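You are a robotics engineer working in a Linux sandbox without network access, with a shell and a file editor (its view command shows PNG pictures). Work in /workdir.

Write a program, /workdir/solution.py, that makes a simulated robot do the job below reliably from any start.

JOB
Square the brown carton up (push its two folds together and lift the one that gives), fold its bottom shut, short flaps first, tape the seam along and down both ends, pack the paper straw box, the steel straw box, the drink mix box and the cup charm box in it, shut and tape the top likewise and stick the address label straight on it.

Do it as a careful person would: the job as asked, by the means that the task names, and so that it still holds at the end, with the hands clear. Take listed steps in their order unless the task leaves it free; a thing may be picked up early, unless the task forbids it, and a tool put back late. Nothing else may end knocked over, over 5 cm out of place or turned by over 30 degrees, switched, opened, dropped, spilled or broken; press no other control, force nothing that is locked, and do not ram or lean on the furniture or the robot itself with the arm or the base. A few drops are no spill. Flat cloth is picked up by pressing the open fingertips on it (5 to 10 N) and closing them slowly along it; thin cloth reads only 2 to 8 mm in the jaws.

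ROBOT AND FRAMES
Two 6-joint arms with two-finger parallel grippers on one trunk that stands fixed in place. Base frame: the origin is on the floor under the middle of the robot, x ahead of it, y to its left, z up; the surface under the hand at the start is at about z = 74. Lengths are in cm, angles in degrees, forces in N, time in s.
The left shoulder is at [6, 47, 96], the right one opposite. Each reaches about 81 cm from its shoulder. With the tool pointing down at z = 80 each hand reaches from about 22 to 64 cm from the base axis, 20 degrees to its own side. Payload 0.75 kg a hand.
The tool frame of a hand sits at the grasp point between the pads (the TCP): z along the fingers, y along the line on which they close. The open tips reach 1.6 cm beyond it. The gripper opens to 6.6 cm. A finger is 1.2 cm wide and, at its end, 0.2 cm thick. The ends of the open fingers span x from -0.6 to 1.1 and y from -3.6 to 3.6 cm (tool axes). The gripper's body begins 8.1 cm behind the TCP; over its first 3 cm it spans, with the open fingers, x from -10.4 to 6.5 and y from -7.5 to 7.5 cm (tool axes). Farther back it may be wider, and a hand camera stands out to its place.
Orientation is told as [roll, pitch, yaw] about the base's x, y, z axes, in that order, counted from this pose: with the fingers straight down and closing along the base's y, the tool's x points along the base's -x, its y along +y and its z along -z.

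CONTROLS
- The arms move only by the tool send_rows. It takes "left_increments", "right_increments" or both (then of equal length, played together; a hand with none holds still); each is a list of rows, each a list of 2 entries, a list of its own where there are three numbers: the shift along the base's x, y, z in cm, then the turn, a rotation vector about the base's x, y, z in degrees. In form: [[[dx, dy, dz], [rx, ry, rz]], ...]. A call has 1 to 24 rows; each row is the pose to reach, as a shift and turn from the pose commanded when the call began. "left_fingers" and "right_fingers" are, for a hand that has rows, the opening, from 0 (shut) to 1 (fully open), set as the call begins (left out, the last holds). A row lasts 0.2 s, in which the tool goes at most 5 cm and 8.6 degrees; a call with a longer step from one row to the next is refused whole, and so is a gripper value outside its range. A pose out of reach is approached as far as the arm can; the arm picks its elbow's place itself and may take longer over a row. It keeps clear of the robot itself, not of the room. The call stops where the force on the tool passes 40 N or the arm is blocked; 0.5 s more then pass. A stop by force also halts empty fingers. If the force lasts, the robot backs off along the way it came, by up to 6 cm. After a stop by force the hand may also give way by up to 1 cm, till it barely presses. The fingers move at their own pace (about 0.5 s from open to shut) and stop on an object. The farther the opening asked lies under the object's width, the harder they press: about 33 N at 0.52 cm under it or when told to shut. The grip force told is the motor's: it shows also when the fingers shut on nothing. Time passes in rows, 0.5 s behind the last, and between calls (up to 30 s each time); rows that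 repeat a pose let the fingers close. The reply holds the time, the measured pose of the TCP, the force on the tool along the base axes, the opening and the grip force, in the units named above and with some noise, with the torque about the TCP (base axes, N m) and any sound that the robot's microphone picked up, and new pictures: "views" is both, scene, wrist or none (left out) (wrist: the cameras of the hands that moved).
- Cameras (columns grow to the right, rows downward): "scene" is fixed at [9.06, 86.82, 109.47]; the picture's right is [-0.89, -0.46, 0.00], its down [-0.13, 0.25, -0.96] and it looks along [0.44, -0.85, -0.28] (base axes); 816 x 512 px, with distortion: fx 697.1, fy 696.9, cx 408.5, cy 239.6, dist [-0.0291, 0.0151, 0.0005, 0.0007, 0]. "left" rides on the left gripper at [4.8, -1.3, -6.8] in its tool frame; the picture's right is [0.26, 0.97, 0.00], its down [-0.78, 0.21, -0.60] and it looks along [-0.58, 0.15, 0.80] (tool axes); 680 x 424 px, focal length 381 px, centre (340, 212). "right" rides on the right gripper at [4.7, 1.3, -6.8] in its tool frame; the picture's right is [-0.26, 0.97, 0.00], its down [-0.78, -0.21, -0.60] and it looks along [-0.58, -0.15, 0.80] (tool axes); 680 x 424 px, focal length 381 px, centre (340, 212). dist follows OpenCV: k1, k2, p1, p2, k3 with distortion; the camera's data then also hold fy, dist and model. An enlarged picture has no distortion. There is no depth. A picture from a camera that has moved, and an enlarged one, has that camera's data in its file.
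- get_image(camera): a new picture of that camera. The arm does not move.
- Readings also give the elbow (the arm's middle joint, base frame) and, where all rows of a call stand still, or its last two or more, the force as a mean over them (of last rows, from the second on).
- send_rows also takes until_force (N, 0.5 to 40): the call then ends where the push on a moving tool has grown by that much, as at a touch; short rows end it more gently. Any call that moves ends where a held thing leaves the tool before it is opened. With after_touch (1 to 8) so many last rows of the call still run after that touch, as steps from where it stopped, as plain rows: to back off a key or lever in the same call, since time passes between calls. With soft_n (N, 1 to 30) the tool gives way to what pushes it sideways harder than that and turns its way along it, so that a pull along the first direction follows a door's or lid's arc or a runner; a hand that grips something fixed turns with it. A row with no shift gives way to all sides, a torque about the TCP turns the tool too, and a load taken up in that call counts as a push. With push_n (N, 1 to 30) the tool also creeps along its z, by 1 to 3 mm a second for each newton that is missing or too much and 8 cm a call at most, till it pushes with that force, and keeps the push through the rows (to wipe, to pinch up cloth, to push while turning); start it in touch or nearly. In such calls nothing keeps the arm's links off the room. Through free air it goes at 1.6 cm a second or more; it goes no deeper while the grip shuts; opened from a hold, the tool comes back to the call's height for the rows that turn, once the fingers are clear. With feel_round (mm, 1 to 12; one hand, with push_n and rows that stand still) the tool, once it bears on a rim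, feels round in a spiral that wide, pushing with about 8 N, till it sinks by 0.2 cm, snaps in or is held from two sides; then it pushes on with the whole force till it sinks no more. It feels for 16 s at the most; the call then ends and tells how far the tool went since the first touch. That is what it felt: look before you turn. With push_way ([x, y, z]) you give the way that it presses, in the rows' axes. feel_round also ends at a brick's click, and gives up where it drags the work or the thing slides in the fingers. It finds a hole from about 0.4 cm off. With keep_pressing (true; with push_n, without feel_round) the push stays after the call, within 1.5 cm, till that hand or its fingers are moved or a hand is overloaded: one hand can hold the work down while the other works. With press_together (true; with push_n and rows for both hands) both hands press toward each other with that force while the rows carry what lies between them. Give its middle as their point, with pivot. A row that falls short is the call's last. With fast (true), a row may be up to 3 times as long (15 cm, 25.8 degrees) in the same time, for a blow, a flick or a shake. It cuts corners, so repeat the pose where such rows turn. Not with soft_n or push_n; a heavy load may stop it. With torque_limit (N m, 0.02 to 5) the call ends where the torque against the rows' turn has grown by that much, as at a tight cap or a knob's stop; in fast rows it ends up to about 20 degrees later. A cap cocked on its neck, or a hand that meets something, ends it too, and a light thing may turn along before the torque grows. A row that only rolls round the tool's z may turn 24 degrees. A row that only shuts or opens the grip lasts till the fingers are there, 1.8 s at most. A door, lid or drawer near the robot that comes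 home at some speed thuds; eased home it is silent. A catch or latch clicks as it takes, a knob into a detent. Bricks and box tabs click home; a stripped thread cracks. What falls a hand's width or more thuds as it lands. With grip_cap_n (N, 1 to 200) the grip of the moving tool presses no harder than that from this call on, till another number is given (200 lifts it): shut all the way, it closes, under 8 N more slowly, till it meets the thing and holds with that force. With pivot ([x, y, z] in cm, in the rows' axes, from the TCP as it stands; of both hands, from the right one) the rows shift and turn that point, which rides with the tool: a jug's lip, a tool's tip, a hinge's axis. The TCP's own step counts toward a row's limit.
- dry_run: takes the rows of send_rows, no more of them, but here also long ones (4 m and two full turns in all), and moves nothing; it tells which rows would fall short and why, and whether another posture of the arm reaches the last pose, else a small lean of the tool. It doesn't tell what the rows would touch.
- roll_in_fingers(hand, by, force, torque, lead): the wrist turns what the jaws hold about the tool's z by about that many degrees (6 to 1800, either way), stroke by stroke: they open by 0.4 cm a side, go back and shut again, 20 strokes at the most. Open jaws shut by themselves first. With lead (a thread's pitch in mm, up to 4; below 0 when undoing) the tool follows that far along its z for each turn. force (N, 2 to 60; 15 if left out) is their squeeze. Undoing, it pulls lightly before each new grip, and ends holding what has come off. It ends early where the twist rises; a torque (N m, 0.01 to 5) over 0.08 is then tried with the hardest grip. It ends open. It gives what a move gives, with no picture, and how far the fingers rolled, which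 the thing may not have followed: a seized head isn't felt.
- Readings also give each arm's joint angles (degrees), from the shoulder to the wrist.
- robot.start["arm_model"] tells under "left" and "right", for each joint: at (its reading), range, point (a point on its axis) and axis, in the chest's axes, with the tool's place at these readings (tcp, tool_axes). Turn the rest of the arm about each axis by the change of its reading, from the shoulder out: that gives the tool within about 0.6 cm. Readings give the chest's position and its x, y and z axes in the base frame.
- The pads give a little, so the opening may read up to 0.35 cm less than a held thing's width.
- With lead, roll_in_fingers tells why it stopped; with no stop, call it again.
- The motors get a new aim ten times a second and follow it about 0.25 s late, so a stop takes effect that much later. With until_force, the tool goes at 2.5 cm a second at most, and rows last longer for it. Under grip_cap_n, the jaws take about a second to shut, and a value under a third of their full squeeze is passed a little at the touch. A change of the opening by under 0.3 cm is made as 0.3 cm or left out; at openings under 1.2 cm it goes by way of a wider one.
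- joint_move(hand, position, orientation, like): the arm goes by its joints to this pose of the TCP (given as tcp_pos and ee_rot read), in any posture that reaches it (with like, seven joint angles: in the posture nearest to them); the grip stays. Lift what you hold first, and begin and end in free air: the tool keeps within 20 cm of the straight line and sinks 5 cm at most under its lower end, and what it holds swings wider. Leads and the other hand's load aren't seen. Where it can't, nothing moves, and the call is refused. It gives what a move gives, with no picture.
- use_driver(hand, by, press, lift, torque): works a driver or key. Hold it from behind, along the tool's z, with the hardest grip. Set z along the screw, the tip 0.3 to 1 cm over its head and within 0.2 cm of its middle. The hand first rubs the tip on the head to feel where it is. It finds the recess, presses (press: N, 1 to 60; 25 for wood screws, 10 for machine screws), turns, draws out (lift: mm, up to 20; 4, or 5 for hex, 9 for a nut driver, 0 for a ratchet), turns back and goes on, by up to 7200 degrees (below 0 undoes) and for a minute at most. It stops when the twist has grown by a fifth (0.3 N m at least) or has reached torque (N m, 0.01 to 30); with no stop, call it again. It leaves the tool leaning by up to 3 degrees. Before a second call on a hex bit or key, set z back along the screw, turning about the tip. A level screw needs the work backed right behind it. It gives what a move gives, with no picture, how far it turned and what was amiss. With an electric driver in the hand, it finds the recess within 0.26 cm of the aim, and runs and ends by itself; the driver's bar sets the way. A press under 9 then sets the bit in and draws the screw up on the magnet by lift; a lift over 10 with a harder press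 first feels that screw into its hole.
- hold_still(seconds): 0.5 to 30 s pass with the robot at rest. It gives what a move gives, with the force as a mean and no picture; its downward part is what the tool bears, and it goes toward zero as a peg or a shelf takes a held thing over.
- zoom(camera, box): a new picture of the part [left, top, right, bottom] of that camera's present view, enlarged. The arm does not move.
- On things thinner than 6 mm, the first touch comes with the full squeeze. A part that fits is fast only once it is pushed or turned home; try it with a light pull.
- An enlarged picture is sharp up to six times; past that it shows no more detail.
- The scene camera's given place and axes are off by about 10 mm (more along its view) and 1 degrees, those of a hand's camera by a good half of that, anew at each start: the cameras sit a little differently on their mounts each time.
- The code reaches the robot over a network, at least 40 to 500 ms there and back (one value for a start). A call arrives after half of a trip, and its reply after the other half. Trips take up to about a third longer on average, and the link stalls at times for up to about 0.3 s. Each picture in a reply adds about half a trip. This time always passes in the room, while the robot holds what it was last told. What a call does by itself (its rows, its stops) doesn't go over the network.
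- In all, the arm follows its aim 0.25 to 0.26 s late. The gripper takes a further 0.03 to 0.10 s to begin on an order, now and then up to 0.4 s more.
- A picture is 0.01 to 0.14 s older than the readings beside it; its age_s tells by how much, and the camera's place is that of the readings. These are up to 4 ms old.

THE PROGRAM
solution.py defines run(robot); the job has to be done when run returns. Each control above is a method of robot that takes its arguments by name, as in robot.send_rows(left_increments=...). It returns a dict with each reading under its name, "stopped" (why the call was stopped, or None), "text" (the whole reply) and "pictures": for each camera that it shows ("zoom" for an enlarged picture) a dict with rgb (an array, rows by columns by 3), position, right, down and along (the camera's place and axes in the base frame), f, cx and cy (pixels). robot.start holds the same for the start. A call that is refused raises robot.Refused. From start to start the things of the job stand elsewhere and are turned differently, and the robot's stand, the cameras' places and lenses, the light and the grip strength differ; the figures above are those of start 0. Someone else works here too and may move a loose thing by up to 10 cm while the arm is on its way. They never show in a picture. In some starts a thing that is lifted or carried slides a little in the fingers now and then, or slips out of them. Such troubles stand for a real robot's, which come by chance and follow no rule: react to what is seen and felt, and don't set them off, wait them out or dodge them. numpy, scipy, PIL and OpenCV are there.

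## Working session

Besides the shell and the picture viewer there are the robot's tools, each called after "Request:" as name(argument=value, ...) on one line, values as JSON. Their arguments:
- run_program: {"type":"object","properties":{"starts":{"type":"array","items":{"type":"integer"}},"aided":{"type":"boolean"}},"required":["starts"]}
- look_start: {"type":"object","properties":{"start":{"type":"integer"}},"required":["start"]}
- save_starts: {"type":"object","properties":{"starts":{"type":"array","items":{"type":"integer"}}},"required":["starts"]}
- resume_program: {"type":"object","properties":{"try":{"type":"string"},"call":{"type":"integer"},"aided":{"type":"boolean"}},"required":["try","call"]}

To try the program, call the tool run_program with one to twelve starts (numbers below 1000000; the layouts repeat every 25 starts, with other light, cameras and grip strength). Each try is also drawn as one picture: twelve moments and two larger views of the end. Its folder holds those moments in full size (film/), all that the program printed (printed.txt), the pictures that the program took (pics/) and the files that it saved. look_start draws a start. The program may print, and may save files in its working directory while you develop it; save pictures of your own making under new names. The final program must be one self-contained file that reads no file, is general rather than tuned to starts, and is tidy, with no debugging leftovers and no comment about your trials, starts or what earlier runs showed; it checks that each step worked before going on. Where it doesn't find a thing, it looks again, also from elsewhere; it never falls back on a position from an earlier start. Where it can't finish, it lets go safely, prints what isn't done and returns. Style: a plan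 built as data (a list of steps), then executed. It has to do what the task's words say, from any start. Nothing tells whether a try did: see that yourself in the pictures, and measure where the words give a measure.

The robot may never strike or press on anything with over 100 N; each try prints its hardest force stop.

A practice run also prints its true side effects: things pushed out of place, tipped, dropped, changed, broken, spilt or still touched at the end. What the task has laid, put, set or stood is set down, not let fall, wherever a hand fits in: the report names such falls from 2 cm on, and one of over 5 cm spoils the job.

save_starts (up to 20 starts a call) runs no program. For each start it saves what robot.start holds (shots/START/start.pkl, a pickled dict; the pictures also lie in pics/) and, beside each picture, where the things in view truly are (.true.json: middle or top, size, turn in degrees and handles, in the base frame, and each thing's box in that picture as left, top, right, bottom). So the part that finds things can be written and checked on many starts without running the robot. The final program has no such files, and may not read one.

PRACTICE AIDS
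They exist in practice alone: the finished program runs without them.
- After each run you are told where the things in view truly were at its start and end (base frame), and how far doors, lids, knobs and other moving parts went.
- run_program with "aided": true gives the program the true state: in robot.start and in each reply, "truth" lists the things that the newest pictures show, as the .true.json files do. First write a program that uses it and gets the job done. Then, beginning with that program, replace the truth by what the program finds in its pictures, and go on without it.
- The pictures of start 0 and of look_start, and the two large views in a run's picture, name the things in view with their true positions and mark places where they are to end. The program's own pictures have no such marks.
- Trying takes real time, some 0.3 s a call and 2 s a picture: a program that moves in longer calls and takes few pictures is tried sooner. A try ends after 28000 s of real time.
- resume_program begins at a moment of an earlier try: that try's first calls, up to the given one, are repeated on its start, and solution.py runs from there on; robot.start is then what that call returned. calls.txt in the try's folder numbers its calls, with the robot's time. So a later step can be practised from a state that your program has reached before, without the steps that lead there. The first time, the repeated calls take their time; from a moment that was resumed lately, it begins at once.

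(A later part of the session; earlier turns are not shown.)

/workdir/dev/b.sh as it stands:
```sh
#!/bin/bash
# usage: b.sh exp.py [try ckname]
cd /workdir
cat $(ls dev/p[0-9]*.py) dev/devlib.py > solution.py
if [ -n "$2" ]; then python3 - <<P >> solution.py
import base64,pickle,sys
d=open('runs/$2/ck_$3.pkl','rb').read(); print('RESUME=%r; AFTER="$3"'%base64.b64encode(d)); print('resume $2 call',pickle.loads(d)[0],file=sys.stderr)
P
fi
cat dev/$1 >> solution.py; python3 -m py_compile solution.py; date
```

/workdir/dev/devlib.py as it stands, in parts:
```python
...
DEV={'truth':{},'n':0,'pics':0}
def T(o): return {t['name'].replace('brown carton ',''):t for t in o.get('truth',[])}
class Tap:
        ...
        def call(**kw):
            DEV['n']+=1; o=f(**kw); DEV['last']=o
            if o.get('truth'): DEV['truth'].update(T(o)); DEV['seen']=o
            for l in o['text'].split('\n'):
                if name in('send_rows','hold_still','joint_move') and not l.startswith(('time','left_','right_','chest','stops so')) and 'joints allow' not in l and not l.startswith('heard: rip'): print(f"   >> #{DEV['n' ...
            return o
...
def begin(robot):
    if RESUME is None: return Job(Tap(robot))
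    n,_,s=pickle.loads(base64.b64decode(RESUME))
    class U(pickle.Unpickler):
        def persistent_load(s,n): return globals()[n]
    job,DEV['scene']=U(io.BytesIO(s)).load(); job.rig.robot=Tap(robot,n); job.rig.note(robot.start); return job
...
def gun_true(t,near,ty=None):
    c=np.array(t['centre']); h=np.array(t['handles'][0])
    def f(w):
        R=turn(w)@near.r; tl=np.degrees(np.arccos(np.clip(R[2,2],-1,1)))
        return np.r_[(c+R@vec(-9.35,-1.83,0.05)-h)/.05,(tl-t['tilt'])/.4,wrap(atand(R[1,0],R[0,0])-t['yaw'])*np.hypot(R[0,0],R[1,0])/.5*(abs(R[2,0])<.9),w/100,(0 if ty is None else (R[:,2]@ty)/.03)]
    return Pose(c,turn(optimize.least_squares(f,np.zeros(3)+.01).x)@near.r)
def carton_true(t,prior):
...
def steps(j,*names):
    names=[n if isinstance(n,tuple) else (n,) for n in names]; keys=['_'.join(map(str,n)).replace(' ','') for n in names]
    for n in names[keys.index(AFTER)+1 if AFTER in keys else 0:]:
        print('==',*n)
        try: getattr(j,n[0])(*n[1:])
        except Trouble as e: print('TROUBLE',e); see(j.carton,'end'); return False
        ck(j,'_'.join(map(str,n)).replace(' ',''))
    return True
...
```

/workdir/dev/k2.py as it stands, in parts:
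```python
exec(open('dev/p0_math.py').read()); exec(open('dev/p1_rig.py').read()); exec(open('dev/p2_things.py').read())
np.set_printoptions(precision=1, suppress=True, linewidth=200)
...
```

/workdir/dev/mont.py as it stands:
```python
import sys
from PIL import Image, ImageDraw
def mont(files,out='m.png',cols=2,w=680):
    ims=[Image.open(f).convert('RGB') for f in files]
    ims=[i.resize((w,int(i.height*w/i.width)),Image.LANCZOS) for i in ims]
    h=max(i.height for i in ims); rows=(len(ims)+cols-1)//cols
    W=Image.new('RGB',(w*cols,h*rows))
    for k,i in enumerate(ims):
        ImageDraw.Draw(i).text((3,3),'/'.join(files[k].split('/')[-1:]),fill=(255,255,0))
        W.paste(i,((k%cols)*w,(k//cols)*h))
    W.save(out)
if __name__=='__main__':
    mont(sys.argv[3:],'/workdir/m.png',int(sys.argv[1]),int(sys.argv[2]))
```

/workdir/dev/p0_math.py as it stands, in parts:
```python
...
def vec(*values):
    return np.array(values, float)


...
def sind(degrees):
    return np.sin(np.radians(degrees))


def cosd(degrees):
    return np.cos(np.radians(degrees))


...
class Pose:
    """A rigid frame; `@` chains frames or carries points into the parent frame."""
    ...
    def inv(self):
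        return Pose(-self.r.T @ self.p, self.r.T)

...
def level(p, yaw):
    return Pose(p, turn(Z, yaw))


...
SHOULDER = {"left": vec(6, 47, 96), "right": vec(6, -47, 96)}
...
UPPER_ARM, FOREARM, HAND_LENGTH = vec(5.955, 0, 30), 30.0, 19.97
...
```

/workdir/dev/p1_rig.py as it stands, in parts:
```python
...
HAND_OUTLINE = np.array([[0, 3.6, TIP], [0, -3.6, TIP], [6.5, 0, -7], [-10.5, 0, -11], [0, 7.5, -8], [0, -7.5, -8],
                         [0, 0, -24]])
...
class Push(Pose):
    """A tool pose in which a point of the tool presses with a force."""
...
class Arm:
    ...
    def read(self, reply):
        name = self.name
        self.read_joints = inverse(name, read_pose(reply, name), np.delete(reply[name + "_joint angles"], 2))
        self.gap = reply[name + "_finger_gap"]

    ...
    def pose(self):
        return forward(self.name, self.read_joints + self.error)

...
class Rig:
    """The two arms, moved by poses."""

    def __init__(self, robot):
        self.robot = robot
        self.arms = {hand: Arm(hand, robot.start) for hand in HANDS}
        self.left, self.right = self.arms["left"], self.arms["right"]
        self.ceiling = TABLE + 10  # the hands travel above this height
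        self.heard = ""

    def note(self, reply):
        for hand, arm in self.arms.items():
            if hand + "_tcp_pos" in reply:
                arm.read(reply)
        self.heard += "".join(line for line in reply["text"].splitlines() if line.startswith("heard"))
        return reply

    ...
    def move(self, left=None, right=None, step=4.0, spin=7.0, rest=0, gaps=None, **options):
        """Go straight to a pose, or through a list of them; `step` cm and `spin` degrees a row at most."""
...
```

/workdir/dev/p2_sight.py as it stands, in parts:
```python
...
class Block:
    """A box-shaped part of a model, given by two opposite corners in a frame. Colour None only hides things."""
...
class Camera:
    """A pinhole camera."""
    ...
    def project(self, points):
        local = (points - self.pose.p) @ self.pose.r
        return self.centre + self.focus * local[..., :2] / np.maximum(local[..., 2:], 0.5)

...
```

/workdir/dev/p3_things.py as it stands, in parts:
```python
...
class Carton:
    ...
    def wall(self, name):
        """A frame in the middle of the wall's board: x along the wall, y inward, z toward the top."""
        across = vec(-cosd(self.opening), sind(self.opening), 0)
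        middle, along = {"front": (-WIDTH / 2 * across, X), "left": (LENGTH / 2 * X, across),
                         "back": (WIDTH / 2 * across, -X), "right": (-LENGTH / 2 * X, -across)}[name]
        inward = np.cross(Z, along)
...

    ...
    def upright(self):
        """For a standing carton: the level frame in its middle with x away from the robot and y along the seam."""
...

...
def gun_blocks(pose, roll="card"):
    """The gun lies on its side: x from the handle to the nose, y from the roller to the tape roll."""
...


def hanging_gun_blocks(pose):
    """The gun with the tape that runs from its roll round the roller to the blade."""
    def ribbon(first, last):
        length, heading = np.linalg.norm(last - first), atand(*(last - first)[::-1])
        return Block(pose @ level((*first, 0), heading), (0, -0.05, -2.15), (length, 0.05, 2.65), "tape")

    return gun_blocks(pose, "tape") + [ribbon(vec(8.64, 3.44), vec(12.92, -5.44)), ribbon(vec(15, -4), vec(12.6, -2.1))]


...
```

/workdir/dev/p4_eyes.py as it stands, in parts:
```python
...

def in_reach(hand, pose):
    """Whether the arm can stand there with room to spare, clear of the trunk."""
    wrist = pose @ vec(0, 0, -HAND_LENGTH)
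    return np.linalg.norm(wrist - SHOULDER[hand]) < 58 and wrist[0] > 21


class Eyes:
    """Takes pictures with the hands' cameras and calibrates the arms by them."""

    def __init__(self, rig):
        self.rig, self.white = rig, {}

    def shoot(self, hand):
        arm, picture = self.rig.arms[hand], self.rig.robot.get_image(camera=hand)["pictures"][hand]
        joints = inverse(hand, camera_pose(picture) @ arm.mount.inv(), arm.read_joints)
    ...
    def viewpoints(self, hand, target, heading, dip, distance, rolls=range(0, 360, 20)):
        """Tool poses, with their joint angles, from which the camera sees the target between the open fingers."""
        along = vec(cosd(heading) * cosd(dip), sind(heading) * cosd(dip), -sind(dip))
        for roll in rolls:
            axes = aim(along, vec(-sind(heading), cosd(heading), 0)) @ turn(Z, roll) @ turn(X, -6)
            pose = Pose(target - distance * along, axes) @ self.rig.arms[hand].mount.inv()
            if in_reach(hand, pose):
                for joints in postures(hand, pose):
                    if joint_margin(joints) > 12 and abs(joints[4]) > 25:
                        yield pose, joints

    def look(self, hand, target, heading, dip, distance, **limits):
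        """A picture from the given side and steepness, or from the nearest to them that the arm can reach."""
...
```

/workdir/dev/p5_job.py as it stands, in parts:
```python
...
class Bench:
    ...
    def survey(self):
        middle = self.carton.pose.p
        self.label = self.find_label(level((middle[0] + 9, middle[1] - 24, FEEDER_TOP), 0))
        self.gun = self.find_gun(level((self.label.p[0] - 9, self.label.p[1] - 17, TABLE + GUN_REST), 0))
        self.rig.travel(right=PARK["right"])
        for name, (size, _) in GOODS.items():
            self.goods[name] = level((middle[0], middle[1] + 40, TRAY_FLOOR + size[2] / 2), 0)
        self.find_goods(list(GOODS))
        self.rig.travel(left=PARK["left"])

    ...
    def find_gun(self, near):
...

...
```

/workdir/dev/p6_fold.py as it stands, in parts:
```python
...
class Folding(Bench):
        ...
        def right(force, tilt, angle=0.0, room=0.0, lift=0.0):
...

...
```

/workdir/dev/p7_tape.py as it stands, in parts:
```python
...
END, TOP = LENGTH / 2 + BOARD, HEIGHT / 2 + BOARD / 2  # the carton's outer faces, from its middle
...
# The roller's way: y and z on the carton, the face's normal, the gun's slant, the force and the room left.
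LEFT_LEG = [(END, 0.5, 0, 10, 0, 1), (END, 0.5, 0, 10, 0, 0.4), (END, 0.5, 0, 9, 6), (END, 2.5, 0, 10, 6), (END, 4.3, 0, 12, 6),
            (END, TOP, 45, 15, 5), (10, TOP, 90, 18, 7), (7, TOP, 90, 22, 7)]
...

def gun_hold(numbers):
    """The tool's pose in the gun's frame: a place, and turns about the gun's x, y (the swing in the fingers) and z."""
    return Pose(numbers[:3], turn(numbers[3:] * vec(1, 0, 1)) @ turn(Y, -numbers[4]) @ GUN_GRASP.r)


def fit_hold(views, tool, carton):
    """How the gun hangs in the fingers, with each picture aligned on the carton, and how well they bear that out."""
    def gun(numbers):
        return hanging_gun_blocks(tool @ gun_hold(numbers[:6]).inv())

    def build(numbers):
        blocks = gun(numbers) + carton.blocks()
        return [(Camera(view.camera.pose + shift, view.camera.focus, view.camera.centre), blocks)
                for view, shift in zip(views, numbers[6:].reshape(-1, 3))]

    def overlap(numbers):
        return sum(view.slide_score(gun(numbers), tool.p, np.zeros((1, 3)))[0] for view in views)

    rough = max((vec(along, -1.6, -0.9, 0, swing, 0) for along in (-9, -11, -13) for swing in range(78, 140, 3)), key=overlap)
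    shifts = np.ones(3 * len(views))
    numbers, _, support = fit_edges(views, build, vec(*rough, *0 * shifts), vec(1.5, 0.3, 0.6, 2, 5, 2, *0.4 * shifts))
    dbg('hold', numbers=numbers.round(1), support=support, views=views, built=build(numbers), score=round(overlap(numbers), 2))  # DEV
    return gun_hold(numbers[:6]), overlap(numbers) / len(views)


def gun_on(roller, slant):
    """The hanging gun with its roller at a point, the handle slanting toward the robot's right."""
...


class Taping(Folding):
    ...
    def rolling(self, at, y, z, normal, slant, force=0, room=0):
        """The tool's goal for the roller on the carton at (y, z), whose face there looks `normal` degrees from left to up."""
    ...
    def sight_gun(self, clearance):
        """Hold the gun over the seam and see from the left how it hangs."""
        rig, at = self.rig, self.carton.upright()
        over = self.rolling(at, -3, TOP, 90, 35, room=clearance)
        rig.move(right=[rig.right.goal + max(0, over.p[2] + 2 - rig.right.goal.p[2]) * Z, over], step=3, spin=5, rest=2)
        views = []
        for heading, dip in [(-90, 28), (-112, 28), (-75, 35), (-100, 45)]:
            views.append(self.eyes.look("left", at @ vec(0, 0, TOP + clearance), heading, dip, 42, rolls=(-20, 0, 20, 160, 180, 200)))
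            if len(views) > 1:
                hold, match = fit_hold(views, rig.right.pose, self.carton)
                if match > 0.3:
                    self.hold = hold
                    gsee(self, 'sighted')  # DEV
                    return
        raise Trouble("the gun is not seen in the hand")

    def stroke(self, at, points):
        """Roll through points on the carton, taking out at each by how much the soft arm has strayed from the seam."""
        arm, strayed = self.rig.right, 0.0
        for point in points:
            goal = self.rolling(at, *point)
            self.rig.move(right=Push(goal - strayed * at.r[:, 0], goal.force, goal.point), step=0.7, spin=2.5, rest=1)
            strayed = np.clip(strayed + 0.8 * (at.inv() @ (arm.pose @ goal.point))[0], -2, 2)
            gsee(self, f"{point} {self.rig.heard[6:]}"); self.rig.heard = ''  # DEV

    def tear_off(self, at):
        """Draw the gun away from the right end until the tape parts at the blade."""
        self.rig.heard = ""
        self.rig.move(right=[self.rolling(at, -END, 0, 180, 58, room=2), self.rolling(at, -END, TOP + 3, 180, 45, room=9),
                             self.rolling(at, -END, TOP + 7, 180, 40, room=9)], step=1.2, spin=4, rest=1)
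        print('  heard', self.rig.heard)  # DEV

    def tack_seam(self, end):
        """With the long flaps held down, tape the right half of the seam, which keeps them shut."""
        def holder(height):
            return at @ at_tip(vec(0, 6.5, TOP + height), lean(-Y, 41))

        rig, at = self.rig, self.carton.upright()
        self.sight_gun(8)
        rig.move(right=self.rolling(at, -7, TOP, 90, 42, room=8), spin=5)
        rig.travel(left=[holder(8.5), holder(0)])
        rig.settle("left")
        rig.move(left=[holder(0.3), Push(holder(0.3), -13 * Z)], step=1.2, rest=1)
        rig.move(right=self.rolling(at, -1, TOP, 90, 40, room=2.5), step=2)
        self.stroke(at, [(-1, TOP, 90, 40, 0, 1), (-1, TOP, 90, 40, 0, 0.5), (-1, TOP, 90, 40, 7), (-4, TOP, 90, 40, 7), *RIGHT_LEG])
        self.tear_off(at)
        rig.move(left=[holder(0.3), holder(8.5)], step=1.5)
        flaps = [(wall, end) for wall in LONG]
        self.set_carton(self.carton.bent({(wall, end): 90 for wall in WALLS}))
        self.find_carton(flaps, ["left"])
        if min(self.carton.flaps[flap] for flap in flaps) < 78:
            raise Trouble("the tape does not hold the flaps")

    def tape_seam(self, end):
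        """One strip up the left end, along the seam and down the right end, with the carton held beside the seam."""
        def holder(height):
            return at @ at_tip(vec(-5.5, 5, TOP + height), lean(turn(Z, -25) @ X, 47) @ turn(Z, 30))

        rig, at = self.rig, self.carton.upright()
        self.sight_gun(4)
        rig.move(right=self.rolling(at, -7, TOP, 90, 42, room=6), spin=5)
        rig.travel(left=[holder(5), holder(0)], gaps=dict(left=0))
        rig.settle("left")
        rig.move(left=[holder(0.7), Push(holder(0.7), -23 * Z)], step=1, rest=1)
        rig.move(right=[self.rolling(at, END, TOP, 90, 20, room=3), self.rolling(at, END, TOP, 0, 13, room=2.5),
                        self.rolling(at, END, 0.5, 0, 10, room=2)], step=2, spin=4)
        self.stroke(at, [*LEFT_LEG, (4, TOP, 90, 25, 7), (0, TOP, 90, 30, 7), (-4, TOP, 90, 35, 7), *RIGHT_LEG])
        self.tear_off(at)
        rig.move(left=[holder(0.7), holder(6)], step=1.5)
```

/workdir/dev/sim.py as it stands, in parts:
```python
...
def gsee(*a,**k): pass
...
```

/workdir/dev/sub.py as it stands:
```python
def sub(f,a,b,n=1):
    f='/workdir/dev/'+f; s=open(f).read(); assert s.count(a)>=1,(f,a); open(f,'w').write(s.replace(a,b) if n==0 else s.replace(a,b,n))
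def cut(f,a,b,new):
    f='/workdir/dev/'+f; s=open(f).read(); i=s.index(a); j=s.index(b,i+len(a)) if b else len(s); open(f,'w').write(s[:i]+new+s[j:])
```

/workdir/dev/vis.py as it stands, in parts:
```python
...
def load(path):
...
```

View /workdir/m.png

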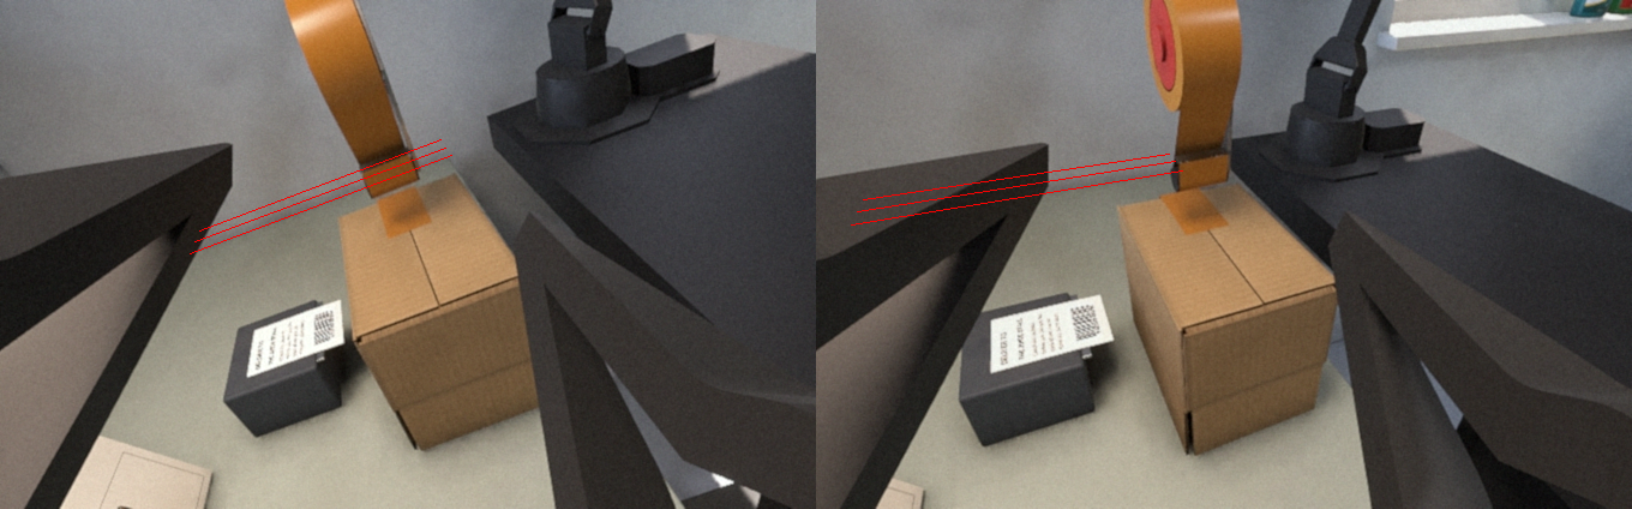

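```bash
cd /workdir
cat > /tmp/e.py <<'E'
exec(open('/workdir/dev/sub.py').read())
cut('p7_tape.py','LEFT_LEG =','\n\ndef gun_hold','''LEFT_LEG = [(END, 0.2, 0, 10, 0, 1), (END, 0.2, 0, 10, 0, 0.4), (END, 0.2, 0, 9, 7), (END, 0.2, 0, 9, 7), (END, 2.3, 0, 10, 7),
            (END, 4.4, 0, 12, 7), (END, 4.6, 0, 13, 0, 0.8), (END, TOP, 50, 15, 0, 1.2), (10, TOP, 90, 17, 0, 0.7),
            (10, TOP, 90, 17, 10), (10, TOP, 90, 17, 10), (7, TOP, 90, 22, 10), (4, TOP, 90, 25, 10), (0, TOP, 90, 30, 10)]
MIDWAY = [(-1, TOP, 90, 40, 0, 1), (-1, TOP, 90, 40, 0, 0.5), (-1, TOP, 90, 40, 10), (-1, TOP, 90, 40, 10)]
RIGHT_LEG = [(-4, TOP, 90, 38, 10), (-7, TOP, 90, 40, 10), (-10.4, TOP, 90, 40, 10), (-10.4, TOP, 90, 40, 0, 1),
             (-END, TOP, 135, 48, 0, 2.2), (-END, 2.7, 180, 52, 0, 2.3), (-END, 3, 180, 54, 0, 0.8), (-END, 3.3, 180, 54, 7),
             (-END, 3.3, 180, 54, 7), (-END, 1.2, 180, 54, 7), (-END, -0.8, 180, 54, 7)]
''')
cut('p7_tape.py','        views = []\n        for heading, dip in [(-90, 28)','            if len(views) > 1','''        views = []
        for heading, dip in [(-58, 30), (-115, 28), (-88, 28), (-70, 45)]:
            views.append(self.eyes.look("left", at @ vec(0, -4, TOP + clearance + 3), heading, dip, 38, rolls=(-20, 0, 20, 160, 180, 200)))
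''')
cut('p7_tape.py','    def stroke','    def tack_seam','''    def stroke(self, at, points):
        """Roll through points on the carton, making up at each for the soft arm's straying and for the face's true depth."""
        arm, strayed, depth = self.rig.right, 0.0, 0.0
        for y, z, normal, slant, force, *room in points:
            goal = self.rolling(at, y, z, normal, slant, force, *room)
            inward, depth = -at.r @ vec(0, cosd(normal), sind(normal)), depth if force else 0.0
            self.rig.move(right=Push(goal - strayed * at.r[:, 0] + depth * inward, goal.force, goal.point), step=0.7, spin=2.5, rest=1)
            miss = arm.pose @ goal.point - goal @ goal.point
            strayed = np.clip(strayed + 0.8 * miss @ at.r[:, 0], -2, 2)
            depth = np.clip(depth + 0.8 * (miss @ inward - depth), -1.5, 2) if force else 0.0
            gsee(self, f"{(round(y,1),round(z,1),force)} d={depth:.1f} {self.rig.heard[6:]}"); self.rig.heard = ''  # DEV

    def tear_off(self, at):
        """Draw the gun up from the right end until the tape parts at the blade."""
        self.rig.move(right=[self.rolling(at, -END, -0.8, 180, 52, room=2.5), self.rolling(at, -END, TOP + 4, 180, 40, room=5),
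                             self.rolling(at, -END, TOP + 8, 180, 35, room=5)], step=1.2, spin=4, rest=1)
        print('  heard', self.rig.heard); self.rig.heard = ''  # DEV

''')
sub('p7_tape.py','self.stroke(at, [(-1, TOP, 90, 40, 0, 1), (-1, TOP, 90, 40, 0, 0.5), (-1, TOP, 90, 40, 7), (-4, TOP, 90, 40, 7), *RIGHT_LEG])','self.stroke(at, MIDWAY + RIGHT_LEG)')
sub('p7_tape.py','self.stroke(at, [*LEFT_LEG, (4, TOP, 90, 25, 7), (0, TOP, 90, 30, 7), (-4, TOP, 90, 35, 7), *RIGHT_LEG])','self.stroke(at, LEFT_LEG + RIGHT_LEG)')
sub('p7_tape.py','vec(1.5, 0.3, 0.6, 2, 5, 2, *0.4 * shifts)','vec(1.5, 0.25, 0.6, 2, 5, 1.2, *0.4 * shifts)')
cut('p4_eyes.py','def in_reach','class Eyes','')
sub('p4_eyes.py','if in_reach(hand, pose):','if self.rig.in_reach(hand, pose):')
sub('p1_rig.py','''    def note(self, reply):''','''    def in_reach(self, hand, pose):
        """Whether the arm can stand there with room to spare, clear of the trunk and the wall."""
        wrist = pose @ vec(0, 0, -HAND_LENGTH)
        return (np.linalg.norm(wrist - SHOULDER[hand]) < 58 and wrist[0] > np.interp(wrist[2], [100, 112], [21, 13])
                and np.linalg.norm((wrist - SHOULDER[hand])[:2]) > 15 and (pose @ HAND_OUTLINE)[:, 1].min() > self.right_limit)

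    def note(self, reply):''')
sub('p1_rig.py','''    """The two arms, moved by poses."""
''','''    """The two arms, moved by poses."""

    right_limit = -66.0  # the hands keep this side of the wall at the table's right end
''')
sub('p5_job.py','''        self.gun = self.find_gun(level(''','''        self.rig.right_limit = self.label.p[1] - 44
        self.gun = self.find_gun(level(''')
E
python3 /tmp/e.py; cat > dev/e33.py <<'E'
def run(robot):
    j=begin(robot); DEV['quiet']=.55; rig=j.rig
    if not steps(j,('fold_long_flaps','bottom'),('slide_carton',-18),'take_gun',('tack_seam','bottom'),('tape_seam','bottom')): return
    at=j.carton.upright()
    for k,(h,d,r) in enumerate([(-90,35,40),(-90,70,36)]):
        v=j.eyes.look('left',at@vec(0,0,TOP),h,d,r); cv2.imwrite(f'g{k}.png',v.rgb[:,:,::-1])
E
dev/b.sh e33.py 082_start6 take_gun
```

```text
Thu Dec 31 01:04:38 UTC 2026resume 082_start6 call 250
```

Request:
resume_program(try="082_start6", call=250, aided=true)

```text
start 6: the program ran to its end; ended at 626 s after 61 calls; force stops 0; side effects: parcel gun is still touched; picture: runs/084_start6/film.png
truly, at the start (base frame, cm): brown carton middle [46.4, 9.2, 74.2], turned -80.0 degrees; paper straw box middle [45.8, 50.0, 76.0], turned -7.0 degrees; brown carton inside top [42.3, 8.4, 81.3], turned -80.0 degrees; steel straw box middle [44.9, 42.8, 75.6], turned -7.0 degrees; drink mix box middle [49.2, 34.8, 76.2], turned -7.0 degrees; cup charm box middle [38.9, 36.1, 75.9], turned -7.0 degrees; address label middle [54.4, -22.0, 81.5], turned -90.0 degrees; red tape gun middle [44.9, -39.5, 76.9], turned 5.0 degrees; white goods tray middle [44.9, 42.7, 74.6], turned -97.0 degrees; brown carton left bottom flap middle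 [37.9, 11.2, 74.8], turned to 0.0 degrees (shut 90.0, open 0.0); brown carton left wall middle [45.8, 12.6, 74.8], turned to 2.0 degrees (shut 90.0, open 0.0); brown carton front bottom flap middle [38.2, 7.7, 74.2], turned to 0.0 degrees (shut 90.0, open 0.0); brown carton left top flap middle [53.7, 14.0, 74.8], turned to 0.0 degrees (shut 90.0, open 0.0); brown carton front top flap middle [54.7, 10.6, 74.2], turned to 0.0 degrees (shut 90.0, open 0.0)
truly, at the end (base frame, cm): brown carton middle [30.3, -18.3, 85.9], turned -90.0 degrees; paper straw box middle [45.8, 50.0, 76.0], turned -7.0 degrees; brown carton inside top [37.4, -18.3, 90.1], turned -90.0 degrees; steel straw box middle [44.9, 42.8, 75.6], turned -7.0 degrees; drink mix box middle [49.2, 34.8, 76.2], turned -7.0 degrees; cup charm box middle [38.9, 36.1, 75.9], turned -7.0 degrees; address label middle [54.4, -22.0, 81.5], turned -90.0 degrees; red tape gun middle [37.4, -25.5, 110.7], turned 90.0 degrees; brown carton right bottom flap middle [37.4, -25.4, 90.3], turned to 90.0 degrees (shut 90.0, open 0.0); brown carton front bottom flap middle [33.8, -18.3, 90.7], turned to 90.3 degrees (shut 90.0, open 0.0); brown carton left bottom flap middle [37.5, -11.1, 90.3], turned to 90.0 degrees (shut 90.0, open 0.0); brown carton back bottom flap middle [41.1, -18.2, 90.7], turned to 90.3 degrees (shut 90.0, open 0.0); brown carton right wall middle [37.5, -28.9, 85.9], turned to 90.2 degrees (shut 90.0, open 0.0); brown carton left wall middle [37.5, -7.6, 85.9], turned to 90.2 degrees (shut 90.0, open 0.0); brown carton back wall middle [44.6, -18.2, 85.9], turned to 89.8 degrees (shut 90.0, open 0.0); brown carton left top flap middle [37.5, -7.6, 77.9], turned to 0.0 degrees (shut 90.0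, open 0.0)
truly, parts that move: brown carton left bottom flap turns from 90 (shut) to 0 (open) degrees: 0 at the start, 0 to 90 on the way, 90 at the end; brown carton left wall turns from 90 (shut) to 0 (open) degrees: 2 at the start, 2 to 90.2 on the way, 90.2 at the end; brown carton front bottom flap turns from 90 (shut) to 0 (open) degrees: 0 at the start, 0 to 90.3 on the way, 90.3 at the end; brown carton left top flap turns from 90 (shut) to 0 (open) degrees: 0 at the start, 0 to 0 on the way, 0 at the end; brown carton front top flap turns from 90 (shut) to 0 (open) degrees: 0 at the start, 0 to 2.8 on the way, 1.8 at the end; brown carton right bottom flap turns from 90 (shut) to 0 (open) degrees: 85.8 at the start, 85.8 to 90 on the way, 90 at the end; brown carton right wall turns from 90 (shut) to 0 (open) degrees: 89.7 at the start, 89.7 to 90.2 on the way, 90.2 at the end; brown carton back bottom flap turns from 90 (shut) to 0 (open) degrees: 39.6 at the start, 39.6 to 90.3 on the way, 90.3 at the end
[-0.1 -3.   5.1] steer=1.0 g=2.27 m=64 c=[-0.8 -0.2] f=[90, 90, 3, 0]
  gun (-4, 5.0, 10) d=0.2  rip #276 hold=[-9.1 -1.3 -0.9] b=113.3 flex=-5 roller true=[ 0.3 -3.6  6.2] est=[-0.3 -5.4  5.2] steer=1.8 g=2.27 m=60 c=[-0.8 -0.2] f=[90, 90, 3, 0]
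  gun (-7, 5.0, 10) d=0.1  rip #278 hold=[-9.1 -1.4 -0.9] b=113.2 flex=-5 roller true=[ 0.7 -6.4  6.3] est=[-0.1 -8.3  5.1] steer=1.8 g=2.27 m=56 c=[-0.8 -0.2] f=[90, 90, 3, 0]
  gun (-10.4, 5.0, 10) d=0.1  rip #280 hold=[-9.1 -1.4 -0.9] b=113.0 flex=-5 roller true=[  1.  -10.1   6.2] est=[  0.1 -11.8   5.2] steer=1.1 g=2.27 m=51 c=[-0.8 -0.2] f=[90, 90, 3, 0]
  gun (-10.4, 5.0, 0) d=0.0  #282 hold=[-9.2 -1.5 -1. ] b=113.5 flex=1 roller true=[ 0.9 -9.9  7.6] est=[ 0.2 -9.6  7.9] steer=0.4 g=2.17 m=47 c=[-0.8 -0.2] f=[90, 90, 3, 0]
  gun (-10.9, 5.0, 0) d=0.0  #284 hold=[-9.2 -1.5 -0.9] b=113.2 flex=2 roller true=[  0.6 -12.7   8. ] est=[ -0.1 -12.3   8.4] steer=0.4 g=2.17 m=38 c=[-0.8 -0.2] f=[90, 90, 3, 0]
  gun (-10.9, 2.7, 0) d=0.0  #286 hold=[-9.3 -1.6 -0.9] b=113.1 flex=2 roller true=[  0.7 -13.8   3.3] est=[ -0.  -13.4   3.8] steer=0.4 g=2.17 m=40 c=[-0.8 -0.2] f=[90, 90, 3, 0]
  gun (-10.9, 3, 0) d=0.0  #288 hold=[-9.2 -1.6 -1. ] b=113.8 flex=2 roller true=[  0.6 -12.5   3.6] est=[  0.1 -12.1   4.1] steer=0.9 g=2.17 m=40 c=[-0.8 -0.2] f=[90, 90, 3, 0]
  gun (-10.9, 3.3, 7) d=0.1  rip #290 hold=[-9.2 -1.7 -0.9] b=113.2 flex=7 roller true=[  0.1 -12.2   3.5] est=[ -0.3 -10.3   5.6] steer=-0.8 g=2.27 m=39 c=[-0.7 -0.1] f=[90, 90, 2, 0]
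  gun (-10.9, 3.3, 7) d=0.1  #292 hold=[-9.2 -1.7 -0.9] b=113.3 flex=7 roller true=[  0.2 -12.1   3.6] est=[ -0.1 -10.4   5.7] steer=-0.8 g=2.27 m=39 c=[-0.7 -0.1] f=[90, 90, 2, 0]
  gun (-10.9, 1.2, 7) d=0.1  rip #294 hold=[-9.2 -1.6 -0.9] b=113.0 flex=7 roller true=[  0.8 -12.1   1.7] est=[  0.2 -10.3   3.8] steer=-0.8 g=2.27 m=42 c=[-0.7 -0.1] f=[90, 90, 2, 0]
  gun (-10.9, -0.8, 7) d=0.1  rip #296 hold=[-9.1 -1.6 -0.9] b=113.1 flex=7 roller true=[  0.6 -12.2  -0.1] est=[ -0.1 -10.3   1.9] steer=-0.2 g=2.27 m=43 c=[-0.8 -0.1] f=[90, 90, 2, 0]
   >> #297 heard: snap
  heard heard: snap
carton #300 sup=0.76 p=[ 37.9 -18.2  85.8] yaw=90 ez=-1.00 o=90 b=90,90,95,90 ERR=[ 0.4  0.1 -0.1][0. 0. 0.] o-1 bb5
== tape_seam bottom
hold #310 sup=0.54 numbers=[ -9.   -1.4  -1.3  -0.2 114.1   1.7  -0.3   0.    0.2   0.1   0.4   0.1  -0.1   0.2   0.2  -0.2   0.1   0.2] score=1.07
TROUBLE the gun is not seen in the hand
  true end #311 p=[ 37.5 -18.3  85.9] yaw=90 ez=-1.00 o=90 b=90,90,90,90
```

```bash
cd /workdir; head -12 runs/084_start6/printed.txt | cut -c1-220; python3 dev/mont.py 3 560 runs/084_start6/v02*hold.jpg runs/084_start6/v0310*hold.jpg; ls runs/084_start6
```

```text
== tack_seam bottom
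hold #257 sup=0.52 numbers=[ -9.4  -1.6  -1.2   0.4 113.6   0.1  -0.2   0.2   0.1  -0.    0.3   0.1] score=0.53
hold #259 sup=0.54 numbers=[ -9.4  -1.6  -1.3   0.3 113.7   0.   -0.1   0.2   0.   -0.    0.3   0.1  -0.    0.4   0.2] score=0.95
  gun sighted #260 hold=[-9.1 -1.4 -1. ] b=113.0 flex=1 roller true=[ 0.  -2.6 13.9] est=[-0.5 -2.2 14. ] steer=2.0 g=2.17 m=45 c=[-0.5 -0.2] f=[43, 40, 0, 0]
  gun (-1, 5.0, 0) d=0.0  #268 hold=[-9.1 -1.4 -1. ] b=113.0 flex=1 roller true=[ 1.  -0.7  8. ] est=[ 0.3 -0.2  8.2] steer=-0.6 g=2.17 m=63 c=[-0.7 -0.2] f=[90, 90, 2, 0]
  gun (-1, 5.0, 0) d=0.0  #270 hold=[-9.1 -1.4 -1. ] b=113.1 flex=1 roller true=[ 0.8 -0.7  7.5] est=[ 0.  -0.2  7.7] steer=0.7 g=2.17 m=63 c=[-0.7 -0.2] f=[90, 90, 2, 0]
  gun (-1, 5.0, 10) d=0.1  rip #272 hold=[-9.  -1.3 -1. ] b=113.6 flex=-5 roller true=[ 0.4 -1.5  6.2] est=[-0.2 -3.1  5.1] steer=1.7 g=2.27 m=63 c=[-0.8 -0.2] f=[90, 90, 3, 0]
  gun (-1, 5.0, 10) d=0.1  #274 hold=[-9.1 -1.3 -1. ] b=113.2 flex=-6 roller true=[ 0.7 -1.1  6.3] est=[-0.1 -3.   5.1] steer=1.0 g=2.27 m=64 c=[-0.8 -0.2] f=[90, 90, 3, 0]
  gun (-4, 5.0, 10) d=0.2  rip #276 hold=[-9.1 -1.3 -0.9] b=113.3 flex=-5 roller true=[ 0.3 -3.6  6.2] est=[-0.3 -5.4  5.2] steer=1.8 g=2.27 m=60 c=[-0.8 -0.2] f=[90, 90, 3, 0]
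  gun (-7, 5.0, 10) d=0.1  rip #278 hold=[-9.1 -1.4 -0.9] b=113.2 flex=-5 roller true=[ 0.7 -6.4  6.3] est=[-0.1 -8.3  5.1] steer=1.8 g=2.27 m=56 c=[-0.8 -0.2] f=[90, 90, 3, 0]
  gun (-10.4, 5.0, 10) d=0.1  rip #280 hold=[-9.1 -1.4 -0.9] b=113.0 flex=-5 roller true=[  1.  -10.1   6.2] est=[  0.1 -11.8   5.2] steer=1.1 g=2.27 m=51 c=[-0.8 -0.2] f=[90, 90, 3, 0]
  gun (-10.4, 5.0, 0) d=0.0  #282 hold=[-9.2 -1.5 -1. ] b=113.5 flex=1 roller true=[ 0.9 -9.9  7.6] est=[ 0.2 -9.6  7.9] steer=0.4 g=2.17 m=47 c=[-0.8 -0.2] f=[90, 90, 3, 0]
calls.txt
ck_tack_seam_bottom.pkl
film
film.png
pics
printed.txt
solution.py
v0257_001_hold.jpg
v0257_002_hold.jpg
v0257_hold.pkl
v0259_003_hold.jpg
v0259_004_hold.jpg
v0259_005_hold.jpg
v0259_hold.pkl
v0300_006_carton.jpg
v0300_carton.pkl
v0306_007_hold.jpg
v0306_008_hold.jpg
v0306_hold.pkl
v0308_009_hold.jpg
v0308_010_hold.jpg
v0308_011_hold.jpg
v0308_hold.pkl
v0310_012_hold.jpg
v0310_013_hold.jpg
v0310_014_hold.jpg
v0310_015_hold.jpg
v0310_hold.pkl
```

View /workdir/m.png

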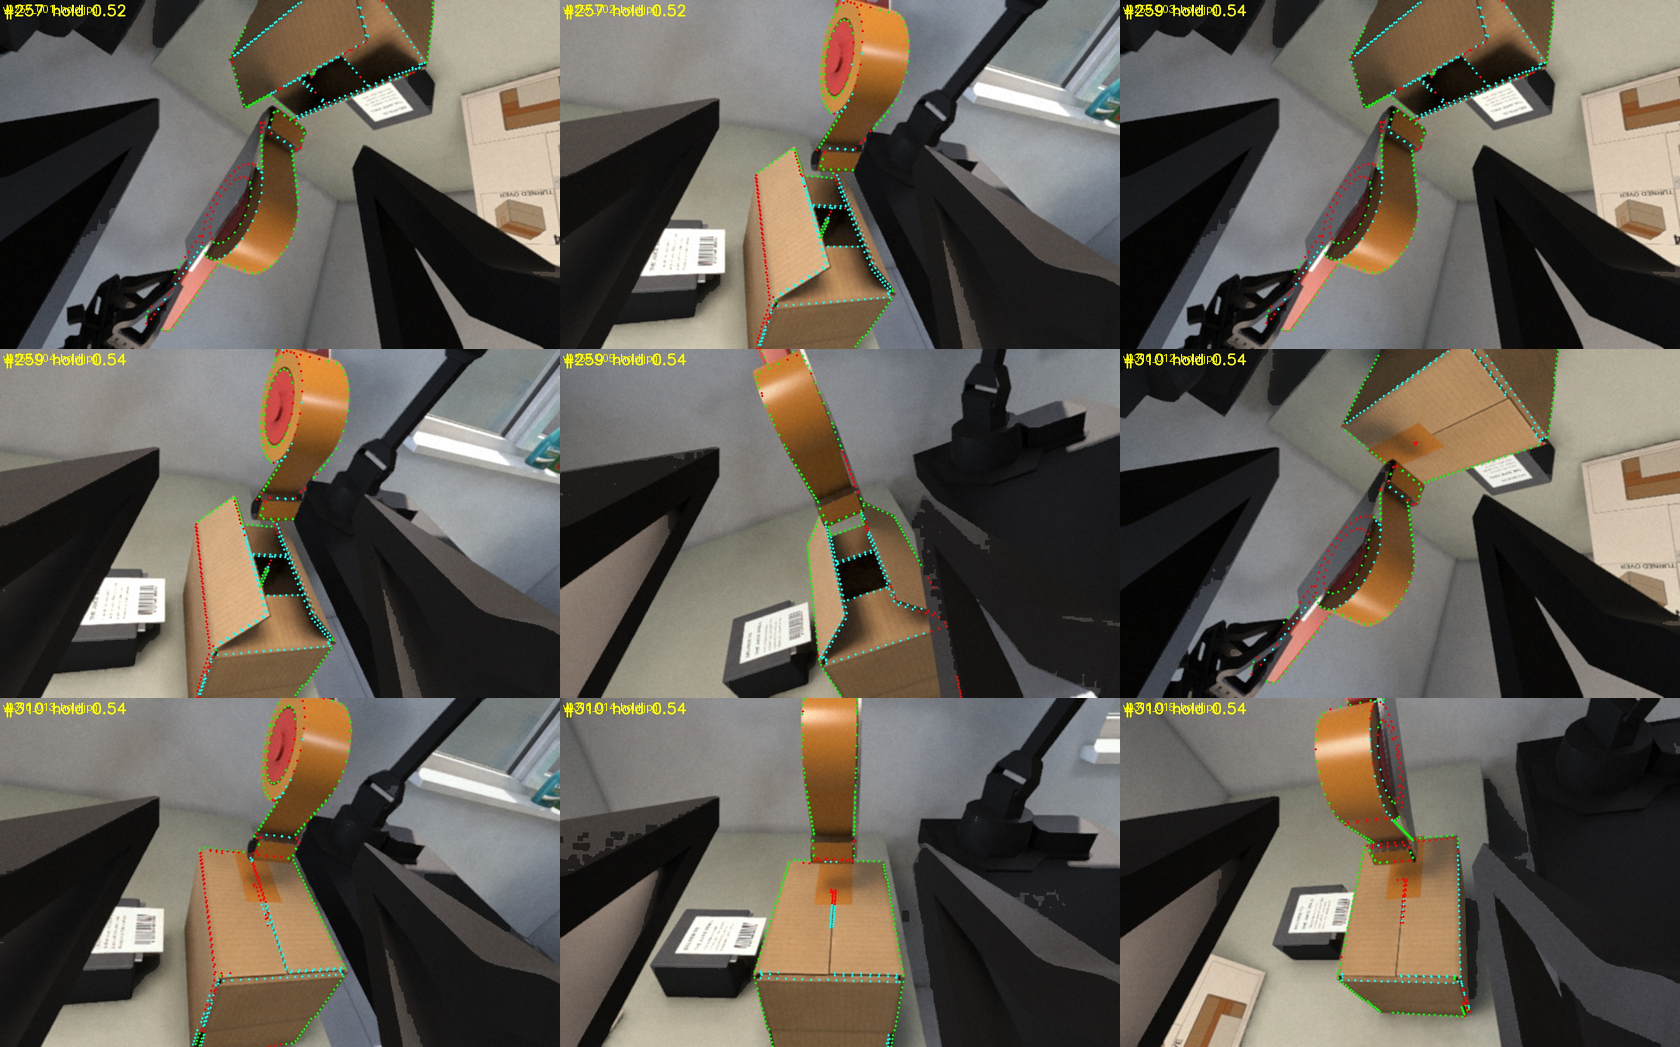

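```bash
cd /workdir; cat > /tmp/w.py <<'E'
import pickle,cv2,numpy as np,json,glob
src=''.join(open(f).read() for f in sorted(glob.glob('dev/p[0-9]*.py')))+open('dev/devlib.py').read()
exec(src); np.set_printoptions(precision=1,suppress=True)
vs,tr,seen=pickle.load(open('runs/084_start6/v0259_hold.pkl','rb'))
at=level((37.4,-18.3,85.9),0)
g=gun_true(tr['red tape gun'],gun_on(at@vec(0,-2.6,13.9),35),vec(0,cosd(35),sind(35)))
g=gun_on(at@vec(0,-2.6,13.9),35); print(g.p,tr['red tape gun'])
png,p,r,w=vs[0]; im=cv2.imdecode(png,1)[:,:,::-1].copy(); cam=Camera(Pose(p-vec(.4,0,0),r),381,vec(339.5,211.5))
xs,ys=np.meshgrid(np.arange(-17,19,.04),np.arange(9,-9,-.04))
P=g@np.stack([xs,ys,-2.75+0*xs],-1); uv=cam.project(P).astype(np.float32)
o=cv2.remap(im,uv,None,cv2.INTER_CUBIC); o=np.clip(255*(o/255.)**.6,0,255).astype(np.uint8)
for x in range(-15,19,5): cv2.line(o,(int((x+17)/.04),0),(int((x+17)/.04),450),(255,0,0),1)
for y in (-5,0,5): cv2.line(o,(0,int((9-y)/.04)),(900,int((9-y)/.04)),(255,0,0),1)
cv2.imwrite('m.png',o)
E
python3 /tmp/w.py
```

```text
[ 37.2 -24.9 114.1] {'name': 'red tape gun', 'centre': [38.3, -25.3, 114.0], 'size': [30.7, 12.5, 5.8], 'yaw': 96.0, 'tilt': 92, 'foot_top_z': [97.8, 130.1], 'handles': [[38.9, -32.3, 120.4]]}
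```

View /workdir/m.png

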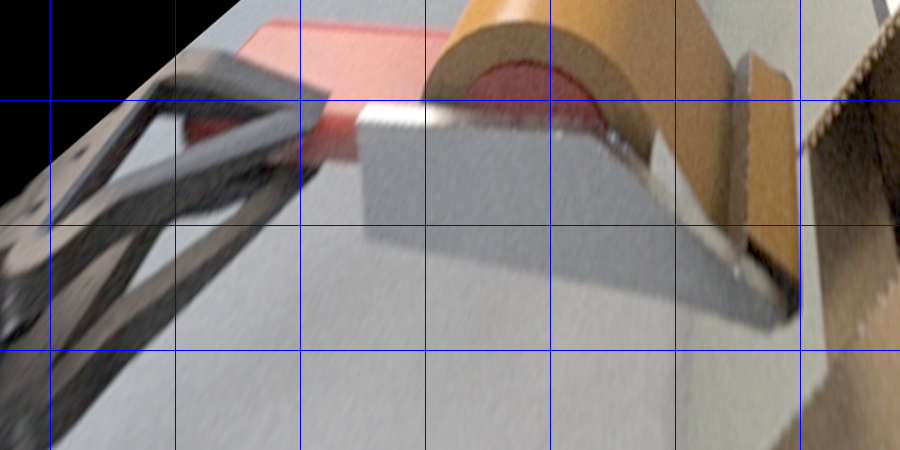

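```bash
cd /workdir; cat > /tmp/e.py <<'E'
exec(open('/workdir/dev/sub.py').read())
sub('p3_things.py','''    return gun_blocks(pose, "tape") + [ribbon''','''    plate = [Block(pose, (-2.6, -3.4, -3), (7, 2, -2.35), None), Block(pose @ level((6, -0.7, 0), -28), (0, -2.2, -3), (10, 2, -2.35), None)]
    return gun_blocks(pose, "tape") + plate + [ribbon''')
sub('p3_things.py','"""The gun with the tape that runs from its roll round the roller to the blade."""','"""The gun with its grey side plate and the tape that runs from its roll round the roller to the blade."""')
E
python3 /tmp/e.py; cat > dev/e34.py <<'E'
def run(robot):
    j=begin(robot); rig=j.rig; at=j.carton.upright(); out=[]
    for y,slant in((-3,35),(3,22)):
        rig.move(right=j.rolling(at,y,TOP,90,slant,room=4),rest=2); vs=[]
        for h,d in[(-58,30),(-72,30),(-88,25),(-102,28),(-118,28),(-88,45)]:
            v=j.eyes.look('left',at@vec(0,y-1,TOP+7),h,d,38,rolls=(-20,0,20,160,180,200)); vs.append((cv2.imencode('.png',v.rgb)[1],v.camera.pose.p,v.camera.pose.r,v.white))
        gsee(j); t=T(DEV['last']); e=gun_true(t['red tape gun'],rig.right.pose@j.hold.inv(),rig.right.pose.r[:,1]); c=carton_true(t,j.carton); P=lambda p:(p.p,p.r)
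        out.append(dict(views=vs,tool=P(rig.right.pose),gun=P(e),carton=(P(j.carton.pose),j.carton.opening,j.carton.flaps),true=P(c.pose)))
    pickle.dump(out,open('hold.pkl','wb'))
E
dev/b.sh e34.py 084_start6 tack_seam_bottom
```

```text
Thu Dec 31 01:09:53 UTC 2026resume 084_start6 call 300
```

Request:
resume_program(try="084_start6", call=300, aided=true)

```text
start 6: the program ran to its end; ended at 649 s after 31 calls; force stops 0; side effects: parcel gun is still touched; picture: runs/085_start6/film.png
truly, at the start (base frame, cm): brown carton middle [46.4, 9.2, 74.2], turned -80.0 degrees; paper straw box middle [45.8, 50.0, 76.0], turned -7.0 degrees; brown carton inside top [42.3, 8.4, 81.3], turned -80.0 degrees; steel straw box middle [44.9, 42.8, 75.6], turned -7.0 degrees; drink mix box middle [49.2, 34.8, 76.2], turned -7.0 degrees; cup charm box middle [38.9, 36.1, 75.9], turned -7.0 degrees; address label middle [54.4, -22.0, 81.5], turned -90.0 degrees; red tape gun middle [44.9, -39.5, 76.9], turned 5.0 degrees; white goods tray middle [44.9, 42.7, 74.6], turned -97.0 degrees; brown carton left bottom flap middle [37.9, 11.2, 74.8], turned to 0.0 degrees (shut 90.0, open 0.0); brown carton left wall middle [45.8, 12.6, 74.8], turned to 2.0 degrees (shut 90.0, open 0.0); brown carton front bottom flap middle [38.2, 7.7, 74.2], turned to 0.0 degrees (shut 90.0, open 0.0); brown carton left top flap middle [53.7, 14.0, 74.8], turned to 0.0 degrees (shut 90.0, open 0.0); brown carton front top flap middle [54.7, 10.6, 74.2], turned to 0.0 degrees (shut 90.0, open 0.0)
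truly, at the end (base frame, cm): brown carton middle [30.3, -18.3, 85.9], turned -90.0 degrees; paper straw box middle [45.8, 50.0, 76.0], turned -7.0 degrees; brown carton inside top [37.4, -18.3, 90.1], turned -90.0 degrees; steel straw box middle [44.9, 42.8, 75.6], turned -7.0 degrees; drink mix box middle [49.2, 34.8, 76.2], turned -7.0 degrees; cup charm box middle [38.9, 36.1, 75.9], turned -7.0 degrees; address label middle [54.4, -22.0, 81.5], turned -90.0 degrees; red tape gun middle [37.8, -16.3, 111.2], turned 90.0 degrees; brown carton front bottom flap middle [33.8, -18.3, 90.7], turned to 90.3 degrees (shut 90.0, open 0.0); brown carton back bottom flap middle [41.1, -18.2, 90.7], turned to 90.3 degrees (shut 90.0, open 0.0); brown carton right bottom flap middle [37.4, -25.4, 90.3], turned to 90.0 degrees (shut 90.0, open 0.0); brown carton left bottom flap middle [37.5, -11.1, 90.3], turned to 90.0 degrees (shut 90.0, open 0.0); brown carton right wall middle [37.5, -28.9, 85.9], turned to 90.2 degrees (shut 90.0, open 0.0); brown carton back wall middle [44.6, -18.2, 85.9], turned to 89.8 degrees (shut 90.0, open 0.0); brown carton left wall middle [37.5, -7.6, 85.9], turned to 90.2 degrees (shut 90.0, open 0.0); brown carton front top flap middle [30.3, -18.3, 77.5], turned to 1.1 degrees (shut 90.0, open 0.0)
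truly, parts that move: brown carton left bottom flap turns from 90 (shut) to 0 (open) degrees: 0 at the start, 0 to 90 on the way, 90 at the end; brown carton left wall turns from 90 (shut) to 0 (open) degrees: 2 at the start, 2 to 90.2 on the way, 90.2 at the end; brown carton front bottom flap turns from 90 (shut) to 0 (open) degrees: 0 at the start, 0 to 90.3 on the way, 90.3 at the end; brown carton left top flap turns from 90 (shut) to 0 (open) degrees: 0 at the start, 0 to 0 on the way, 0 at the end; brown carton front top flap turns from 90 (shut) to 0 (open) degrees: 0 at the start, 0 to 2.8 on the way, 1.1 at the end; brown carton right bottom flap turns from 90 (shut) to 0 (open) degrees: 85.8 at the start, 85.8 to 90 on the way, 90 at the end; brown carton right wall turns from 90 (shut) to 0 (open) degrees: 89.7 at the start, 89.7 to 90.2 on the way, 90.2 at the end; brown carton back bottom flap turns from 90 (shut) to 0 (open) degrees: 39.6 at the start, 39.6 to 90.3 on the way, 90.3 at the end
  gun  #315 hold=[-9.3 -1.4 -1. ] b=113.4 flex=2 roller true=[ 0.3 -3.2 10.5] est=[ 0.1 -2.3 11. ] steer=-1.1 g=2.17 m=56 c=[-0.4 -0.1] f=[90, 90, 0, 0]
  gun  #331 hold=[-9.2 -1.3 -1.2] b=113.9 flex=2 roller true=[ 0.5  2.3 10.4] est=[ 0.3  3.5 10.6] steer=-0.5 g=2.17 m=50 c=[-0.4 -0.1] f=[90, 90, 1, 0]
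```

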